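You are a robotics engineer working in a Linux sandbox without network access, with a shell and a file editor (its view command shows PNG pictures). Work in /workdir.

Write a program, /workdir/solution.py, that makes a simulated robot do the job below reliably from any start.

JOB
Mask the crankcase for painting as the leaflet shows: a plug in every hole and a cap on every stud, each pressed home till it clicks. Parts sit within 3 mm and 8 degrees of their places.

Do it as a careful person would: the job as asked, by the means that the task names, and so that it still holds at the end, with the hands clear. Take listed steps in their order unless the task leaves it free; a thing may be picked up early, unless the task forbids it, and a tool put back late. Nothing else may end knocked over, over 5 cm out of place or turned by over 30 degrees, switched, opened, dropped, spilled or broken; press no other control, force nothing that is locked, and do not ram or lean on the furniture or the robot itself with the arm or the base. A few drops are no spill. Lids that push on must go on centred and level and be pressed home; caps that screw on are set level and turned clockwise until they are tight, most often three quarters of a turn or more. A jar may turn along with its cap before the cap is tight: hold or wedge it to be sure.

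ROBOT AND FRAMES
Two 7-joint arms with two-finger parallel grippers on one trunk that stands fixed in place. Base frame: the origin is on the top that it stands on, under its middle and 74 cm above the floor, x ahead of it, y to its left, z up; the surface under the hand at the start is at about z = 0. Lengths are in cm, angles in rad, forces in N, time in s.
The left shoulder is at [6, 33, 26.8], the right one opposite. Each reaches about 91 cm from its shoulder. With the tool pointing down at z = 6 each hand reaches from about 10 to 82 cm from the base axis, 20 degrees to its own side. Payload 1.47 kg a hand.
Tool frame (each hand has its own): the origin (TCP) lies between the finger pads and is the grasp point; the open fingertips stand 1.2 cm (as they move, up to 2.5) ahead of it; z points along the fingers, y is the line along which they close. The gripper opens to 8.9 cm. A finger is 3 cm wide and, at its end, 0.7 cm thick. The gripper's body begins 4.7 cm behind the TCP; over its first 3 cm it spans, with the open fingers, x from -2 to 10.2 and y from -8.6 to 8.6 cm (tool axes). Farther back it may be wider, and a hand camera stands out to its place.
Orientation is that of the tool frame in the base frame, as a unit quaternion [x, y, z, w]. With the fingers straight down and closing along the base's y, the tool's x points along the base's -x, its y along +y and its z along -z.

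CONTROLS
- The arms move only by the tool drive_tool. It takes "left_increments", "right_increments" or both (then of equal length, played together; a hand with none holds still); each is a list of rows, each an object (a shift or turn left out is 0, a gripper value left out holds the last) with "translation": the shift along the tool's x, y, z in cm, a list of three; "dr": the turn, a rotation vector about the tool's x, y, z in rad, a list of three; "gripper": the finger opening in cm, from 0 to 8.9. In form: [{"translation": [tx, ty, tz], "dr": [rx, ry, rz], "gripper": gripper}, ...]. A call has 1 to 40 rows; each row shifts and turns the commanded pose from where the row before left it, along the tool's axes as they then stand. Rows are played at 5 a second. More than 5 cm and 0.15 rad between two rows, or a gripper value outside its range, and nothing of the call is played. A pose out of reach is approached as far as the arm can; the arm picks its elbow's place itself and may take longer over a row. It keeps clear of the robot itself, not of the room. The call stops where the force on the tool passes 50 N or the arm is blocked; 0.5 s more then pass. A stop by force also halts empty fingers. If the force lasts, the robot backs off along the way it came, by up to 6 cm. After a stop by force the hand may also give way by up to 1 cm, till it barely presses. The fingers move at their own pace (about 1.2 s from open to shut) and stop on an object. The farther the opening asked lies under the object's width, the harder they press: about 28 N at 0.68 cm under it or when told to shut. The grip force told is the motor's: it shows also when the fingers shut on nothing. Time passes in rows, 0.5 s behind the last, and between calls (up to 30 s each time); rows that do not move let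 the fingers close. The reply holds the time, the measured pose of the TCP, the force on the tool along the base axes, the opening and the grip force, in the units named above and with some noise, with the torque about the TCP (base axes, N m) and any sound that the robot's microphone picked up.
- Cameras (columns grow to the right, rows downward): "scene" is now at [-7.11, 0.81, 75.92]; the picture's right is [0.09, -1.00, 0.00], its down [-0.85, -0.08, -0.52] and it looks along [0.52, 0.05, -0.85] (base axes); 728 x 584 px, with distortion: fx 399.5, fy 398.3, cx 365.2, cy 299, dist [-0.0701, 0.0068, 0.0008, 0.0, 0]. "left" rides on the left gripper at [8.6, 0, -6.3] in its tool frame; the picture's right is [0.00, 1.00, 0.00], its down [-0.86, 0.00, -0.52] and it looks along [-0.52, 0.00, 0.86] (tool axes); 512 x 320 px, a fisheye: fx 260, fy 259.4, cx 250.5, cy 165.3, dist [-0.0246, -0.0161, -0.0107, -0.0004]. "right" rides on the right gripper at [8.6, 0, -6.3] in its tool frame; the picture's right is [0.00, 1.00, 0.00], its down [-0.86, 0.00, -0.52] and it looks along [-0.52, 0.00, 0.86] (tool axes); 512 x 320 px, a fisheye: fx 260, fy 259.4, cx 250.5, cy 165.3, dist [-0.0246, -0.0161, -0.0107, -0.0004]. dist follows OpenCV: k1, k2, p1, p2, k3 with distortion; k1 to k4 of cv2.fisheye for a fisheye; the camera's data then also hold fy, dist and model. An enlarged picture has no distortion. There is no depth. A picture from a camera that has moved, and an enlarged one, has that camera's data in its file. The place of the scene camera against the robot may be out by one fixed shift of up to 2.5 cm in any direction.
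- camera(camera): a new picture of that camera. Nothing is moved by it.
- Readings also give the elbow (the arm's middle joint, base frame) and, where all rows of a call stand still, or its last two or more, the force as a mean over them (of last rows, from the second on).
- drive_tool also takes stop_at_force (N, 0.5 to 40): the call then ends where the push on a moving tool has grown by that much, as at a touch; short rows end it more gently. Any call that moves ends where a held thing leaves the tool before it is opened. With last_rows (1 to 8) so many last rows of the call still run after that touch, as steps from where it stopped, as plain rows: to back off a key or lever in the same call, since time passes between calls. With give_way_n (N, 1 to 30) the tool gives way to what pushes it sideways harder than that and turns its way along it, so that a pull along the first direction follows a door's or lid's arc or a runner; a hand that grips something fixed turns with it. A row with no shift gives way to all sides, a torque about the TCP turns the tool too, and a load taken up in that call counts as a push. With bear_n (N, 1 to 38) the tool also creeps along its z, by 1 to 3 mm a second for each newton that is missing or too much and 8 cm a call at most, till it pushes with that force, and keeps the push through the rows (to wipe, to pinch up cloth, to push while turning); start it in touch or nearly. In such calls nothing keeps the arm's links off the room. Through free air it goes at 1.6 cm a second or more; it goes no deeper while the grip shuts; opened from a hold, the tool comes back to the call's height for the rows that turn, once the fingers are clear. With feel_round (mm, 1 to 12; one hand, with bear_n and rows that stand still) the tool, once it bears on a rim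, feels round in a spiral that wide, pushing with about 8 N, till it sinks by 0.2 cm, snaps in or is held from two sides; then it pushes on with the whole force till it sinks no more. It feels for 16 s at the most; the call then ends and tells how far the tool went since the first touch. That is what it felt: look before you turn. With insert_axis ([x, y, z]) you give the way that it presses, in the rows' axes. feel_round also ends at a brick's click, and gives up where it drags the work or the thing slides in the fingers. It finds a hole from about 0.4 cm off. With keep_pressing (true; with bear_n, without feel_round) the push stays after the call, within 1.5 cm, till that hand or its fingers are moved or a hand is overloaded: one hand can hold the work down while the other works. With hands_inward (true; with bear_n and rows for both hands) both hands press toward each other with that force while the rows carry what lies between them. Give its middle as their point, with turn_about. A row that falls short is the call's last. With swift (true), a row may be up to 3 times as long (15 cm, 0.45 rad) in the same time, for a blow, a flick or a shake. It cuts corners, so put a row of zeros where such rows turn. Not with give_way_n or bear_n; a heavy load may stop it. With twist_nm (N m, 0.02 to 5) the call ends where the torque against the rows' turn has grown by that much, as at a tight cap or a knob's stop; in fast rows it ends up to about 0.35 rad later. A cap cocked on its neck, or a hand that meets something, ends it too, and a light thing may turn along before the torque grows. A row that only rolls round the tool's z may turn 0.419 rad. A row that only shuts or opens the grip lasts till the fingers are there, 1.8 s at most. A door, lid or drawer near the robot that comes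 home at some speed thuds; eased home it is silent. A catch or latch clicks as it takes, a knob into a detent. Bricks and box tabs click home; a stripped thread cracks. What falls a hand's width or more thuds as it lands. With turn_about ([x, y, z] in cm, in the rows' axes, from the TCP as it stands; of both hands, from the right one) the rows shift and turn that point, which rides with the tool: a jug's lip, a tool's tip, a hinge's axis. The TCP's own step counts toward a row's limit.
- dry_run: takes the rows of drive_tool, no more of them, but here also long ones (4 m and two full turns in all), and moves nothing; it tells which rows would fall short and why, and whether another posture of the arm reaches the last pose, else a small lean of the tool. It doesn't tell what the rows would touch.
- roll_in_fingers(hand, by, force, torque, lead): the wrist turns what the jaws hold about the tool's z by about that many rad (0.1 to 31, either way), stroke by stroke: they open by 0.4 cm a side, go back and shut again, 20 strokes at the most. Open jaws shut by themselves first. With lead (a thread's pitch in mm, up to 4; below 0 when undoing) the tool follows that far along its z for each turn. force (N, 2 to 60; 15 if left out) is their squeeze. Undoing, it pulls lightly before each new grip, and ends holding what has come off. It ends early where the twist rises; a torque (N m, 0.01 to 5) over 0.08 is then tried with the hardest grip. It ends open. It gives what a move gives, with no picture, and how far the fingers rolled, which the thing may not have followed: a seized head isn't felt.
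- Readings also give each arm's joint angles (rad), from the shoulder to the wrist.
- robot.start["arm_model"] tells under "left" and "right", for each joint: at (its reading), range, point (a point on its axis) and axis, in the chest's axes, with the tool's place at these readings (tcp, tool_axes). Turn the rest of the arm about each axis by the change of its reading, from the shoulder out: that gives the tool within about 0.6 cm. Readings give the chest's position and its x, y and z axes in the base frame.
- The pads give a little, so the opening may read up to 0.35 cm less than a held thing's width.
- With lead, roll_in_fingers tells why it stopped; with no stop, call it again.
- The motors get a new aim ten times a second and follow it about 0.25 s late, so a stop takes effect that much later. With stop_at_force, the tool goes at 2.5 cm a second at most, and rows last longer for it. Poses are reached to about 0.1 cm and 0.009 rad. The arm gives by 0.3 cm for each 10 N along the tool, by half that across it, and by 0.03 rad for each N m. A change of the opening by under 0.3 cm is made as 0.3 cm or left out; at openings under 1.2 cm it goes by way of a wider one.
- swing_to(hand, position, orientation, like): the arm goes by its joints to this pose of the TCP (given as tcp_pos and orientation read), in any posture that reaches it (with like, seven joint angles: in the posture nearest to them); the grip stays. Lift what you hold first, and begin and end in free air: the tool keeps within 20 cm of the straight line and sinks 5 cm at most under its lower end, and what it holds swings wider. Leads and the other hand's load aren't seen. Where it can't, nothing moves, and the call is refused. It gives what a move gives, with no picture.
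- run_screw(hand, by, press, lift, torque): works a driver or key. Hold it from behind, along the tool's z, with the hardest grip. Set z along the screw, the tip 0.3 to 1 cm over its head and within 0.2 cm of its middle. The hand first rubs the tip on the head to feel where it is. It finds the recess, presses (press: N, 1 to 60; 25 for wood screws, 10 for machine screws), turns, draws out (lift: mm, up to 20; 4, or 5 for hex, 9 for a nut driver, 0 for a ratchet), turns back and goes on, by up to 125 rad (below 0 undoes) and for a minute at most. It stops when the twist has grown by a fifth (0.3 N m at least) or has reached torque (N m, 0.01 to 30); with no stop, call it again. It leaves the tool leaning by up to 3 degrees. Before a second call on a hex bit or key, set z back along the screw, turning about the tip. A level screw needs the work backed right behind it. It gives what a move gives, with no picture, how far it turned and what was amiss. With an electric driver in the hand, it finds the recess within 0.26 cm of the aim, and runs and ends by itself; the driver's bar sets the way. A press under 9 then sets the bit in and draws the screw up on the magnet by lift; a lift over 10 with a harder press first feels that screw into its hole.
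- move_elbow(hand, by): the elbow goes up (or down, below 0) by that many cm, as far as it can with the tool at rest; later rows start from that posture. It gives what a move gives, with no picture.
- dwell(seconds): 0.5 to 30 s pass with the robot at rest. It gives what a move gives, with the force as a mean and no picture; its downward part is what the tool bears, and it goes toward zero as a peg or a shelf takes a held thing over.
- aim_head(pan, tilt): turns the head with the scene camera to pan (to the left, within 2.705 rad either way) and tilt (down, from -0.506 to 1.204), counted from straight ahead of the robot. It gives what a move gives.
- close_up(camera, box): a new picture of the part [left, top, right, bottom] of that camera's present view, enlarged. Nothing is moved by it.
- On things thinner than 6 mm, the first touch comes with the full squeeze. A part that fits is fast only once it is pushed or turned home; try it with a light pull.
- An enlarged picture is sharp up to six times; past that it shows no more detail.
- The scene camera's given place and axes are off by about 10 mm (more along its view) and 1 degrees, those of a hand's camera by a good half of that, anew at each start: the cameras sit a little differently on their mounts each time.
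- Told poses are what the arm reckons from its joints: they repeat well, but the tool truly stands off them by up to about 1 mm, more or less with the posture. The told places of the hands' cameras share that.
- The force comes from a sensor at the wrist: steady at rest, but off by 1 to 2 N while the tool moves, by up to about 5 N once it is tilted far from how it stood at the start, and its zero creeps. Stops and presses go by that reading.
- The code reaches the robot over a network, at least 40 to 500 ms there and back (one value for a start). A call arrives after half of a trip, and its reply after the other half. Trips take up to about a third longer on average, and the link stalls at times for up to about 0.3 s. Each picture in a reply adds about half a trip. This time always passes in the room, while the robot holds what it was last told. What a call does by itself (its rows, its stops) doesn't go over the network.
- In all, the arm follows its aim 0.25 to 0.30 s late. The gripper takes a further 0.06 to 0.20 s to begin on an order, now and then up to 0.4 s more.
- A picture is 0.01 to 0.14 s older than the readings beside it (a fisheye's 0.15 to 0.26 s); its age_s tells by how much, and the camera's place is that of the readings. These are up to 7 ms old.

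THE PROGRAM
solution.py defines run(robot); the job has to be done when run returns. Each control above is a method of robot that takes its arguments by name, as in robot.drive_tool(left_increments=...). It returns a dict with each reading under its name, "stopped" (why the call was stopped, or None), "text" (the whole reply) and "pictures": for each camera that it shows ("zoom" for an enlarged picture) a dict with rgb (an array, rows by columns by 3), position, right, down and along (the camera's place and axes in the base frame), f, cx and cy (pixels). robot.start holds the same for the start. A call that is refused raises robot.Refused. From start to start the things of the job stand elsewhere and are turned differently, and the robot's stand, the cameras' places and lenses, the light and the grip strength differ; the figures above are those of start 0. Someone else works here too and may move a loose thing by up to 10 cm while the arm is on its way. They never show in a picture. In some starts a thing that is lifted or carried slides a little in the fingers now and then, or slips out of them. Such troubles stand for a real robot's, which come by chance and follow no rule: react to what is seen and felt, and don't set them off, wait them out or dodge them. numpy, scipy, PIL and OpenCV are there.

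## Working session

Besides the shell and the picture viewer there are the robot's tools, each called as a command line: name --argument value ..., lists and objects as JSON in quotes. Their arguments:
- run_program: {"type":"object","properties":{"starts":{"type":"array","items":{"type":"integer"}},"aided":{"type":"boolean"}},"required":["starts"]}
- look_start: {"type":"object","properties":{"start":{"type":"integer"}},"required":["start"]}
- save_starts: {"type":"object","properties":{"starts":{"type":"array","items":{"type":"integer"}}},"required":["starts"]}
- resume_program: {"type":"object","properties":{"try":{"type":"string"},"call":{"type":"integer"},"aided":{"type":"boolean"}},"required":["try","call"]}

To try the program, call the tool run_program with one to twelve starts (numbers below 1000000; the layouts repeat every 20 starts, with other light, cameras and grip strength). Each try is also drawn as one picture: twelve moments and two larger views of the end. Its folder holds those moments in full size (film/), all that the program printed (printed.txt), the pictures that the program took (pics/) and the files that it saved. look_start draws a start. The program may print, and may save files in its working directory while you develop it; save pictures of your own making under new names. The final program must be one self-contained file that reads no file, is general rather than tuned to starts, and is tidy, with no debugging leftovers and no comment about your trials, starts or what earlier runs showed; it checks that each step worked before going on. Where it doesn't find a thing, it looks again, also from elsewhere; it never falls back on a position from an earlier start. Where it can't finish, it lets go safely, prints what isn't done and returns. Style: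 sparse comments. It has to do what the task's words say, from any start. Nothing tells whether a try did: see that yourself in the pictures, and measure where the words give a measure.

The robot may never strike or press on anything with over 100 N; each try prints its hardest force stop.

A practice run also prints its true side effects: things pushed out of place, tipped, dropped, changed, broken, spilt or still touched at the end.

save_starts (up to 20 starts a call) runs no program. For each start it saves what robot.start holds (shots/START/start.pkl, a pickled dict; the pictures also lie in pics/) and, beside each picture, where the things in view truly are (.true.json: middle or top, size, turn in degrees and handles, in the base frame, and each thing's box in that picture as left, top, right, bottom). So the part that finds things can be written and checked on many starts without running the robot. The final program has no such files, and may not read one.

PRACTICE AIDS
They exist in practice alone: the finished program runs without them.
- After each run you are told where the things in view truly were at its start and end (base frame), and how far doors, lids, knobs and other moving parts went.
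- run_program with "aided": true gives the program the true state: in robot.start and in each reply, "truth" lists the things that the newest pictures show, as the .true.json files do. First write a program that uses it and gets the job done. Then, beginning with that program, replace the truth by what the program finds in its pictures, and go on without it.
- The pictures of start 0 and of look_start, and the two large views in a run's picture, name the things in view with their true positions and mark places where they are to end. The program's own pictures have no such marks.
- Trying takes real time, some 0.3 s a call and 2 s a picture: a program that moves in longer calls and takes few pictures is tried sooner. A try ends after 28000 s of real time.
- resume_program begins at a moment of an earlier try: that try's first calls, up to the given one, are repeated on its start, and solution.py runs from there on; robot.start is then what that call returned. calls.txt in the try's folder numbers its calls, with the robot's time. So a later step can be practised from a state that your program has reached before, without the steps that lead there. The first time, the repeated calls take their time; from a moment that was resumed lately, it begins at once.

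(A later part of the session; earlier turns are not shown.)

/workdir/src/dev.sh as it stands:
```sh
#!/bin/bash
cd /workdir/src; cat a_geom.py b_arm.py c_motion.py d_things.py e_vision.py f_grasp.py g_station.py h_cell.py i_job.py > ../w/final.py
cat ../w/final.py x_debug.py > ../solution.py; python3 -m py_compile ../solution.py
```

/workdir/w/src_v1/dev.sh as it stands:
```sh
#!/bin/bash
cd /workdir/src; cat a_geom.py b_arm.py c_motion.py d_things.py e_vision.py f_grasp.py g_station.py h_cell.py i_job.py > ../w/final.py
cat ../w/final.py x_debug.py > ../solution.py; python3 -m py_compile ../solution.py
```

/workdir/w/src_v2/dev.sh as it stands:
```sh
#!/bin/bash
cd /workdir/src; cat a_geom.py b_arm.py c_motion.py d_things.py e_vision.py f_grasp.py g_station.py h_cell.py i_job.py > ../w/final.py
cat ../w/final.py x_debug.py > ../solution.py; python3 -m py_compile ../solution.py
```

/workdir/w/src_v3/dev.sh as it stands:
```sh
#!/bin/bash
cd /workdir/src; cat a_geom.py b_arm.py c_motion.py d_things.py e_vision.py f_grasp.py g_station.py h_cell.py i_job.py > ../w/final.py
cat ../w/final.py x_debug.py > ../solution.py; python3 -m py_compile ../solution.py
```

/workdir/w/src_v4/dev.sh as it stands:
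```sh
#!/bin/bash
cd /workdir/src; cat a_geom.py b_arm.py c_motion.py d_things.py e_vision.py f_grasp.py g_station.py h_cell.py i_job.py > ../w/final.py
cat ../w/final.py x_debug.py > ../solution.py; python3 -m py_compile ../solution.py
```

View /workdir/w/m.png

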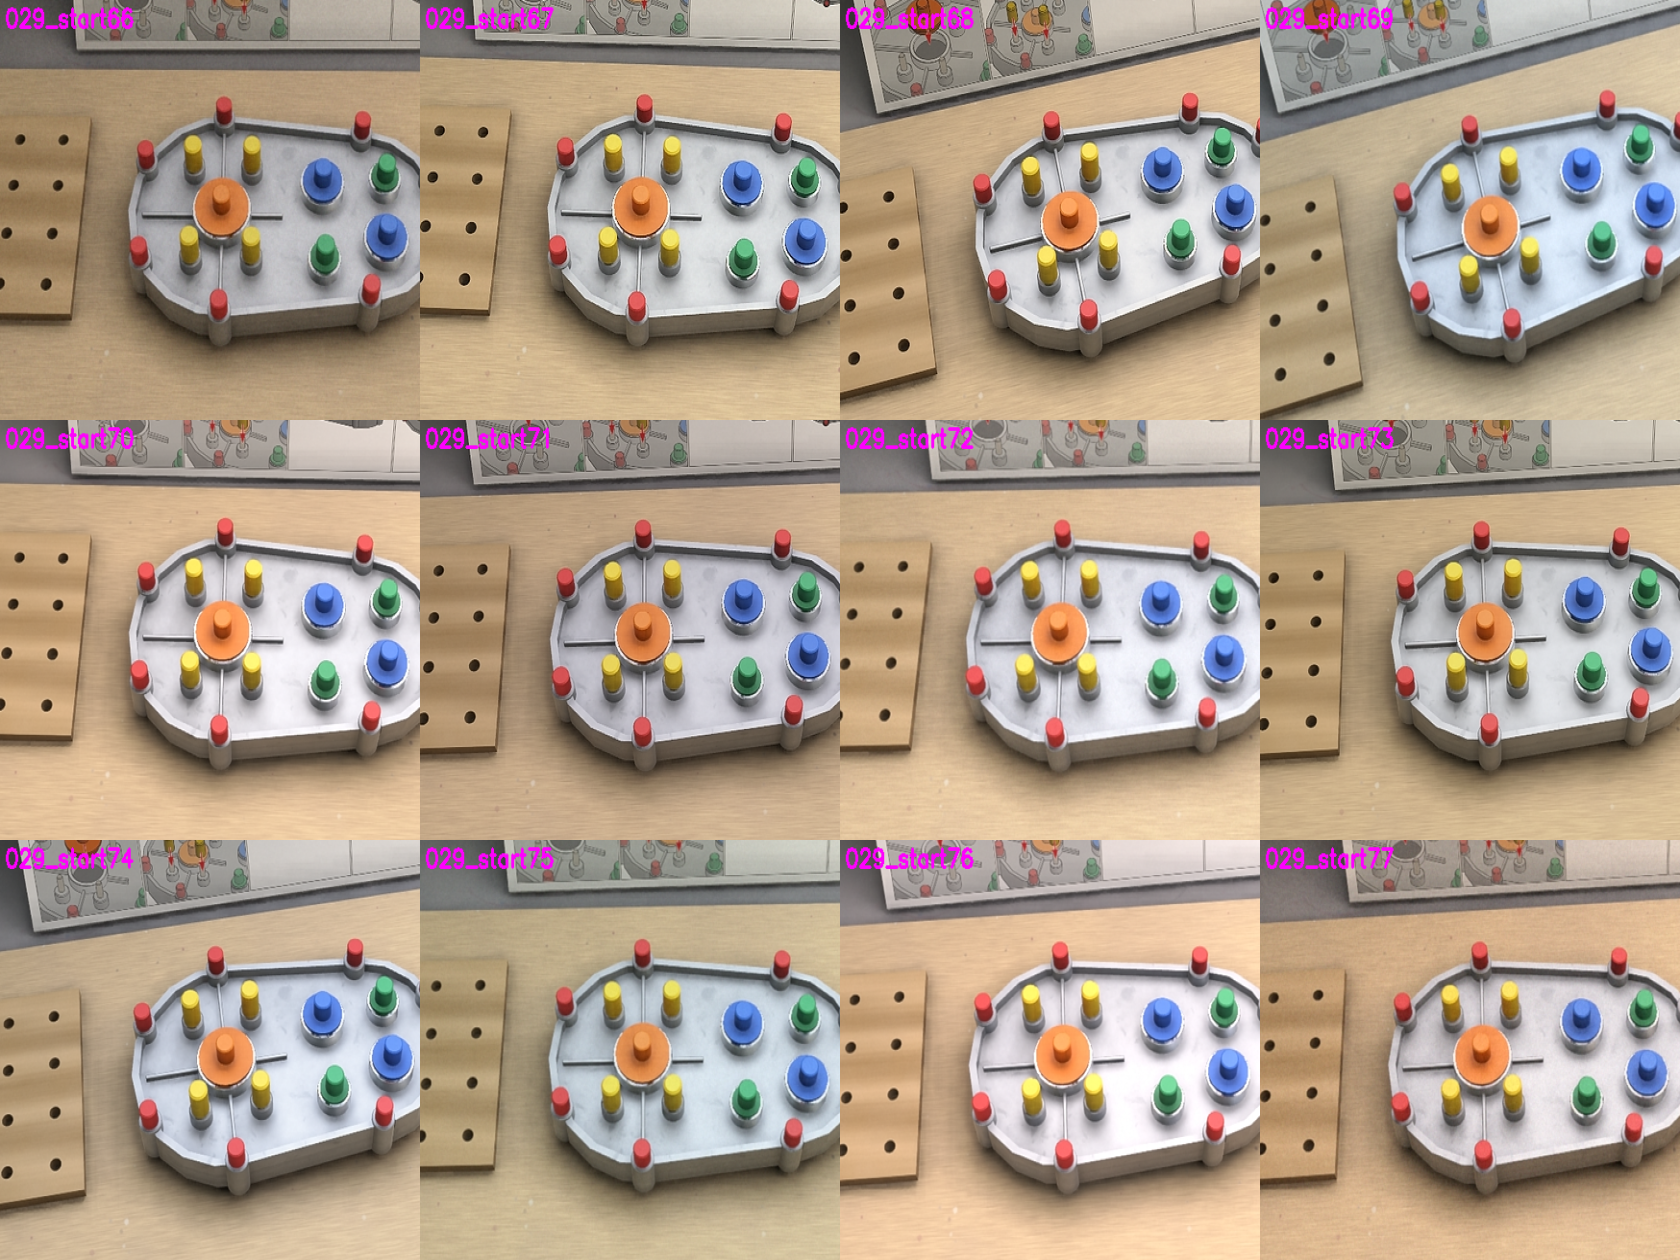

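```bash
cd /workdir/src; cat e_vision.py
```

```text
def sample(image, pixels):
    return map_coordinates(image, [pixels[..., 1], pixels[..., 0]], order=1, mode='nearest')


def nudged(T, change):
    return T @ pose(change[:3], change[3:])


class View:
    """An undistorted picture of a point; mount is the camera's true pose in its told one."""

    def __init__(self, picture, mount, point):
        self.rgb, self.point = picture['rgb'].astype(np.float32), point
        self.told = frame(picture['position'], picture['along'], picture['right'])
        self.T = self.told @ mount
        self.f, self.centre = picture['f'], np.array([picture['cx'], picture['cy']])
        self.grey = cv2.GaussianBlur(self.rgb.mean(2), (0, 0), 0.8)
        logs = np.log(cv2.GaussianBlur(self.rgb, (0, 0), 0.9) + 4)
        self.ratios = logs[..., 0] - logs[..., 1], logs[..., 1] - logs[..., 2]
        self.fields = {}

    def project(self, points, T=None):
        T = self.T if T is None else T
        local = (points - T[:3, 3]) @ T[:3, :3]
        return local[..., :2] / np.maximum(local[..., 2:], 0.1) * self.f + self.centre

    def scale(self, point):
        """Pixels to the cm at that point."""
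        return self.f / max((point - self.T[:3, 3]) @ self.T[:3, 2], 0.1)

    def shows(self, pixels, border=2):
        return ((pixels > border) & (pixels < np.array(self.grey.shape[::-1]) - 1 - border)).all(-1)

    def sees(self, points, screens):
        """Which of the points are in the picture and not behind one of these solids."""
        rays = points[:, None] + unit(self.T[:3, 3] - points)[:, None] * np.arange(0.2, 3.5, 0.2)[:, None]
        return self.shows(self.project(points)) & (clearance(screens, rays, np.zeros(rays.shape[1]), 0.1) > 0)

    def coloured(self, test):
        """Where the colour passes the test, allowing for red that the camera has clipped."""
        a, b = self.ratios
        return (test(a, b) | (self.rgb[..., 0] > 244) & test(a + 0.15, b)).astype(np.uint8)

    def mask(self, kind):
        """Where the kind's colour is, with the paler pixels that no edge parts from it."""
        a, b = self.ratios
        sure = cv2.erode(self.coloured(kind.colour), np.ones((3, 3)), iterations=2)
        maybe = cv2.dilate(self.coloured(kind.tinge), np.ones((3, 3)))
        far = signed_distance(sure) > max(kind.radius + 0.5, 1.5 * kind.radius) * self.scale(self.point)
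        marks = np.where(sure, 2, (maybe == 0) | far).astype(np.int32)
        hues = np.dstack([80 * a + 110, 80 * b + 110, 15 * np.log(self.grey + 4)]).clip(0, 255).astype(np.uint8)
        marks = cv2.watershed(cv2.copyMakeBorder(hues, 1, 1, 1, 1, cv2.BORDER_REPLICATE), np.pad(marks, 1))
        return (marks[1:-1, 1:-1] == 2).astype(np.uint8)

    def field(self, kind):
        """Each pixel's distance from the edge of the kind's colour, below zero inside."""
        if kind not in self.fields:
            mask = self.mask(kind)
            blobs = [c for c in cv2.findContours(mask, cv2.RETR_EXTERNAL, cv2.CHAIN_APPROX_NONE)[0] if len(c) > 12]
            mask = cv2.drawContours(mask * 0, blobs, -1, 1, cv2.FILLED)
            field = signed_distance(mask)
            if blobs:
                # The true edge lies where the colour is half way between that inside and that outside.
                inner, outer = (cv2.GaussianBlur(self.rgb * zone[..., None], (0, 0), 2.5)
                                / (cv2.GaussianBlur(zone.astype(np.float32), (0, 0), 2.5)[..., None] + 1e-6)
                                for zone in ((field < -2.5) & (field > -5), (field > 1.5) & (field < 4)))
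                share = ((self.rgb - outer) * (inner - outer)).sum(2) / (((inner - outer) ** 2).sum(2) + 1e-3)
                band = (field > -2.5) & (field < 1.5)
                field = signed_distance(cv2.medianBlur(np.where(band, share > 0.5, mask).astype(np.uint8), 3))
            self.fields[kind] = cv2.GaussianBlur(field, (0, 0), 0.8)
        return self.fields[kind]


def close_up(robot, name, lens, camera, mount, point, size):
    x, y, z = apply(inverse(camera @ mount), point)
    off = np.arctan2(np.hypot(x, y), z) if lens.get('model') == 'fisheye' else np.hypot(x, y) / max(z, 1)
    middle = unit([x, y]) * off * (1 + lens['dist'][0] * off ** 2) * lens['f'] + (lens['cx'], lens['cy'])
    whole = np.array(lens['rgb'].shape[1::-1])
    half = np.clip(lens['f'] * size / 2 / np.linalg.norm([x, y, z]), 45, whole[1] / 2 - 1)
    middle = np.clip(middle, half, whole - half)
    corners = np.r_[middle - half, middle + half].round().astype(int).tolist()
    return View(robot.close_up(camera=name, box=corners)['pictures']['zoom'], mount, point)


def signed_distance(mask):
    inner, outer = (cv2.distanceTransform(m, cv2.DIST_L2, 5).clip(0, 500) for m in (mask, 1 - mask))
    return outer - inner + mask - 0.5


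def mosaic(views, images, T, xs, ys):
    """The images, one for each view, drawn on the plane z = 0 of T, rows along its x; NaN where it isn't seen."""
    points = apply(T, grid(xs, ys, [0]))
    whole = np.full(len(points), np.nan, np.float32)
    for view, image in zip(views, images):
        pixels = view.project(points)
        shown = view.shows(pixels)
        whole[shown] = sample(image, pixels[shown])
    return whole.reshape(len(xs), len(ys))


def find_holes(views, holes, height, middle, half, step, yaws, hidden=None):
    """The pose, within half of the middle, at which a pattern of dark holes fits best, and how well."""
    count = int((np.hypot(holes[:, 0], holes[:, 1]) + holes[:, 3]).max() / step) + 1
    span = np.arange(-count, count + 1) * step
    xs, ys = (np.arange(m - h + span[0], m + h + span[-1], step) for m, h in zip(middle, half))
    flat = mosaic(views, [v.rgb[..., 1] for v in views], pose(Z * height), xs, ys)
    if hidden:
        flat[hidden(xs, ys)] = np.nan
    flat = np.log(cv2.GaussianBlur(np.nan_to_num(flat, nan=views[0].grey.mean()), (0, 0), 1) + 30)
    best = None, -np.inf
    for yaw in yaws:
        pattern = np.zeros((len(span), len(span)), np.float32)
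        for (x, y), (inner, outer) in zip(holes[:, :2] @ pose(turn=Z * yaw)[:2, :2].T, holes[:, 2:]):
            distance = np.hypot(span[:, None] - x, span - y)
            for zone, weight in ((distance < inner, -1), ((distance > inner) & (distance < outer), 1)):
                pattern[zone] = weight / zone.sum() / len(holes)
        score = cv2.matchTemplate(flat, pattern, cv2.TM_CCORR)
        i, j = np.unravel_index(score.argmax(), score.shape)
        if score[i, j] > best[1]:
            best = pose((xs[i + count], ys[j + count], 0), Z * yaw), score[i, j]
    return best


def hole_edges(view, camera, case, reach):
    """Points of the holes' edges in the case's frame, with the pixel found for each and the way across the edge."""
    rows = grid(np.arange(len(HOLES)), np.linspace(0, 2 * np.pi, 28, endpoint=False))
    hole, outward = HOLES[rows[:, 0].astype(int)], np.c_[np.cos(rows[:, 1]), np.sin(rows[:, 1]), 0 * rows[:, 1]]
    points = np.c_[hole[:, :2], np.full(len(hole), BOSS_TOP - 0.03)] + hole[:, 2:3] * outward
    spokes = points[:, None] + outward[:, None] * np.linspace(-reach, reach, 31)[:, None]
    pixels = view.project(apply(case, spokes), camera)
    slope = np.gradient(gaussian_filter(sample(view.grey, pixels), (0, 1)), axis=1)
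    best = slope.argmax(1)
    found = pixels[np.arange(len(best)), best]
    along = view.project(apply(case, points + 0.05 * np.cross(Z, outward)), camera) - pixels[:, 15]
    good = (best > 0) & (best < 30) & view.shows(found, 6) & (slope.max(1) > 0.4 * np.median(slope.max(1)))
    return points[good], found[good], unit(along[good, ::-1] * (1, -1))


def fit_case(views, case, mount, case_play, mount_play, reaches=(0.3, 0.2, 0.12, 0.08)):
    """Fits the crankcase's pose and the camera's mount to the holes' edges; the plays tell how free each is."""
    play = np.r_[case_play, mount_play]
    x = np.zeros(12)
    for reach in reaches:
        edges = [hole_edges(v, v.told @ nudged(mount, x[6:] * play[6:]), nudged(case, x[:6] * play[:6]), reach)
                 for v in views]

        def misses(x):
            C, M = nudged(case, x[:6] * play[:6]), nudged(mount, x[6:] * play[6:])
            offsets = [((v.project(apply(C, points), v.told @ M) - found) * across).sum(1) / v.scale(C[:3, 3])
                       for v, (points, found, across) in zip(views, edges)]
            return np.concatenate(offsets + [x * 0.03]) / 0.03

        fit = least_squares(misses, x, loss='soft_l1', max_nfev=12)
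        x = fit.x
    return nudged(case, x[:6] * play[:6]), nudged(mount, x[6:] * play[6:]), np.median(np.abs(fit.fun)) * 0.03


def calibrate(views, case):
    """The crankcase's pose and the camera's mount from views of many sides, and how well they fit."""
    seen = []
    for view in views:
        T, _, height = max(((*find_holes([view], HOLES, z, case[:2, 3], (4.5, 4.5), 0.15, [rotvec(case)[2]]), z)
                            for z in BOSS_TOP + np.arange(-2.4, 2.5, 0.4)), key=lambda hit: hit[1])
        seen.append(T[:3, 3] + Z * (height - BOSS_TOP))
    A = np.vstack([np.c_[X, Y, -v.told[:3, :3]] for v in views])
    x = least_squares(lambda x: A @ x - np.ravel(seen), np.r_[case[:2, 3], 0, 0, 0], loss='soft_l1', f_scale=0.1).x
    return fit_case(views, pose((*x[:2], 0), rotvec(case)), pose(x[2:]), (1, 1, 0, 0, 0, 0.05), [0.5] * 3 + [0.01] * 3)


def follow_case(before, after, case):
    """The crankcase's pose in the later view, from how its picture has moved."""
    points = grid(np.arange(-8, 8, 0.15), np.arange(-19, 8, 0.15), [BOSS_TOP - 0.5])
    points = points[case_outline(points[:, 0], points[:, 1]) < 0]

    def shades(view, image, T, points):
        values = sample(image, view.project(apply(T, points)))
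        return (values - values.mean(-1, keepdims=True)) / (values.std(-1, keepdims=True) + 1e-3)

    def moved(x):
        return case @ pose((x[0], x[1], 0), Z * x[2] / 10)

    x = np.zeros(3)
    for blur in (0.5, 0.2, 0.08):
        old, new = (gaussian_filter(v.grey, blur * v.scale(v.point)) for v in (before, after))
        wanted, few = shades(before, old, case, points), slice(0, None, 47)
        if blur == 0.5 and (shades(after, new, case, points) * wanted).mean() < 0.6:
            guesses = grid(*[np.arange(-11, 11.1, 0.5)] * 2, np.arange(-5, 5.1, 1))
            x = max(guesses, key=lambda x: shades(after, new, moved(x), points[few]) @ wanted[few])
        fit = least_squares(lambda x: shades(after, new, moved(x), points) - wanted, x, loss='cauchy', f_scale=0.1)
        x = fit.x
    return moved(x) if np.median(np.abs(fit.fun)) < 0.4 else case


def shows_colour(view, part):
    return sample(view.coloured(part.kind.tinge), view.project(apply(part.T, 0.7 * part.kind.rings[0]))).mean() > 0.15


def outline(kind, T, view):
    """Points of the part, in its own frame, that lie on its silhouette."""
    hulls, points = [], []
    for ring in kind.rings:
        pixels = view.project(apply(T, ring)).astype(np.float32)
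        order = cv2.convexHull(pixels, returnPoints=False)[:, 0]
        loop = np.r_[order, order[0]]
        length = np.r_[0, np.cumsum(np.linalg.norm(np.diff(pixels[loop], axis=0), axis=1))]
        at = np.arange(0, length[-1], 0.07 * view.scale(T[:3, 3]))
        hulls.append(pixels[order])
        points.append(np.stack([np.interp(at, length, c) for c in ring[loop].T], 1))
    outer = [p for i, piece in enumerate(points) for p, pixel in zip(piece, view.project(apply(T, piece)))
             if all(cv2.pointPolygonTest(hull, tuple(pixel), False) < 0 for hull in hulls[:i] + hulls[i + 1:])]
    return np.reshape(outer, (-1, 3))


def fit_part(kind, T, views, play=np.ones(6), screens=(), rounds=(0.3, 0.1, 0.04, 0.03)):
    """Fits the part's silhouettes to its colour. Play: how far it may shift along, and turn about, the base's axes."""
    pivot, x = pose(apply(T, kind.middle)), np.zeros(6)
    local = inverse(pivot) @ T

    def placed(x):
        return nudged(pivot, x * play) @ local

    def misses(x):
        T = placed(x)
        return np.concatenate([sample(v.field(kind), v.project(apply(T, p))) / v.scale(T[:3, 3])
                               for v, p in zip(views, outlines)])

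    for tolerance in rounds:
        outlines = [outline(kind, placed(x), v) for v in views]
        outlines = [p[v.sees(apply(placed(x), p), screens)] for v, p in zip(views, outlines)]
        for _ in range(3):
            miss = misses(x)
            J = np.stack([(misses(x + 0.004 * e) - miss) / 0.004 for e in np.eye(6)], 1)
            weight = 1 / (1 + (miss / tolerance) ** 2)
            x -= np.linalg.solve(J.T * weight @ J + 0.01 * np.eye(6), J.T * weight @ miss + 0.01 * x).clip(-0.3, 0.3)
    miss = misses(x)
    return Part(kind, placed(x), np.abs(miss).clip(0, 0.12).mean() if len(miss) > 30 else 1)


def end_on(part, eyes):
    """From -1 where the eye looks at the part's top to 1 where it looks at the other end."""
    return unit(eyes - part.middle) @ part.T[:3, 2]


def right_way_round(cap, view):
    """Whether the end in view is the one that the cap's pose says; the closed end is evenly shaded, the mouth isn't."""
    mouth = end_on(cap, view.T[:3, 3]) > 0
    disc = grid(*[np.arange(-0.45, 0.46, 0.05)] * 2, [CAP.length * mouth])
    discs = disc[np.hypot(disc[:, 0], disc[:, 1]) < 0.45] + np.arange(-0.2, 0.21, 0.04)[:, None, None] * Z
    dark, light = np.percentile(sample(view.grey, view.project(apply(cap.T, discs))), (5, 95), axis=1)
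    return (dark < 0.7 * light).all() == mouth


def best_pose(kind, point, views, gap):
    """The pose, of all ways to stand or lie near the point, that fits the views best."""
    axes = [Z, -Z] + [heading(a) * np.cos(rise) + Z * np.sin(rise)
                      for rise in (-0.7, 0, 0.7) for a in np.arange(0, 6.28, 0.785 if rise else 0.393)]
    guesses = []
    for axis in axes:
        T = frame(point - axis * (kind.length - kind.grip_length / 2 - 0.65), axis, (0.3, 0.7, 0.2))
        guesses.append(fit_part(kind, T, views, rounds=(0.3,)))
    fits = [fit_part(kind, g.T, views) for g in sorted(guesses, key=lambda g: g.error)[:4]]
    best = min(fits, key=lambda p: p.error)
    fits.append(fit_part(kind, best.reversed, views))
    return min(fits, key=lambda p: p.error + 0.02 * np.clip(abs(gap(p)) - 0.15, 0, 1))


def parts_near(views, point, reach, known, gap):
    """The parts that all the views show within reach of the point, but for the known ones."""
    span = np.arange(-reach, reach, 0.2)
    cells = grid(point[0] + span, point[1] + span, np.arange(0.5, 7.5, 0.25))
    pixels = [v.project(cells) for v in views]
    seen = np.all([v.shows(p) for v, p in zip(views, pixels)], 0)
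    cells, pixels = cells[seen], [p[seen] for p in pixels]
    parts = []
    for kind in KINDS if len(cells) else ():
        depth = np.array([-sample(v.field(kind), p) / v.scale(point) for v, p in zip(views, pixels)])
        inside = depth.min(0) > 0.3
        spots, depth = cells[inside], depth.min(0)[inside] + 0.3 * depth.mean(0)[inside]
        taken = [p for p in known if p.kind is kind]
        while len(spots):
            if not taken:
                seed = spots[depth > depth.max() - 0.05]
                seed = seed[np.linalg.norm(seed - spots[depth.argmax()], axis=1) < 1.3].mean(0)
                part = best_pose(kind, seed, views, gap)
                parts.append(part)
                depth[np.linalg.norm(spots - seed, axis=1) < 1.4] = 0
            else:
                part = taken.pop()
            covered = np.zeros(len(spots), bool)
            for view in views:
                hull = cv2.convexHull(view.project(apply(part.T, kind.surface)).astype(np.float32))
                covered |= [cv2.pointPolygonTest(hull, tuple(p), False) > 0 for p in view.project(spots)]
            keep = ~covered & (depth > 0)
            spots, depth = spots[keep], depth[keep]
    return parts
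```

```bash
cd /workdir/src; ./dev.sh; cp ../w/final.py ../solution.py; rm -rf ../w/src_v5; cp -r ../src ../w/src_v5; cd ..; ls; wc solution.py; awk 'length>120' solution.py; grep -n "open(\|pickle\|import \|print(" solution.py; grep -n "#" solution.py; python3 -m pyflakes solution.py 2>&1 | head; python3 - <<'E'
import ast,re
s=open('/workdir/solution.py').read(); t=ast.parse(s)
names=set()
for n in ast.walk(t):
    if isinstance(n,(ast.FunctionDef,ast.ClassDef)): names.add(n.name)
for n in t.body:
    if isinstance(n,ast.Assign):
        for x in ast.walk(n.targets[0]):
            if isinstance(x,ast.Name): names.add(x.id)
print([n for n in names if len(re.findall(r'\b'+n+r'\b',s))<2])
E
```

```text
__pycache__
pics
runs
shots
solution.py
src
start0
w
 1641 10636 85724 solution.py
2:from contextlib import suppress
3:from functools import cache
5:import cv2
6:import numpy as np
7:from scipy.ndimage import gaussian_filter, map_coordinates
8:from scipy.optimize import least_squares
9:from scipy.spatial.transform import Rotation
1318:                print(f'Trying again: {trouble}')
1633:        print(f'Stopped: {trouble}')
1639:        print(f'The arms are not parked: {trouble}')
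1641:    print('Not fitted: ' + ', '.join(missing) if missing else 'Every plug and cap is home.')
11:# Lengths are in cm, poses are 4x4 matrices in the base frame.
108:# The right arm as balls (link, x, y, z, radius) about its shoulder, all joints at zero; the left is its mirror image.
116:# The gripper's body, camera and fittings as balls (x, y, z, radius) in the tool frame.
409:        # The tilts at which it may be set down, with their costs: a flanged plug settles on its foot, others lie.
434:# A colour is a test on log(red / green) and log(green / blue). Seats are counted from the crankcase's widest bore.
448:# Each hole as (x, y, radius, outer radius of its boss).
557:                # The true edge lies where the colour is half way between that inside and that outside.
820:        # A lying part is taken with a corner of the pads, which reaches below its axis.
836:    # The fingers must miss the part's wider pieces, and the boss or the board that it is brought to.
935:    # Poses at one place that are turned alike form a group; the arm is tried on the best of each.
python3.13: No module named pyflakes
['run']
```

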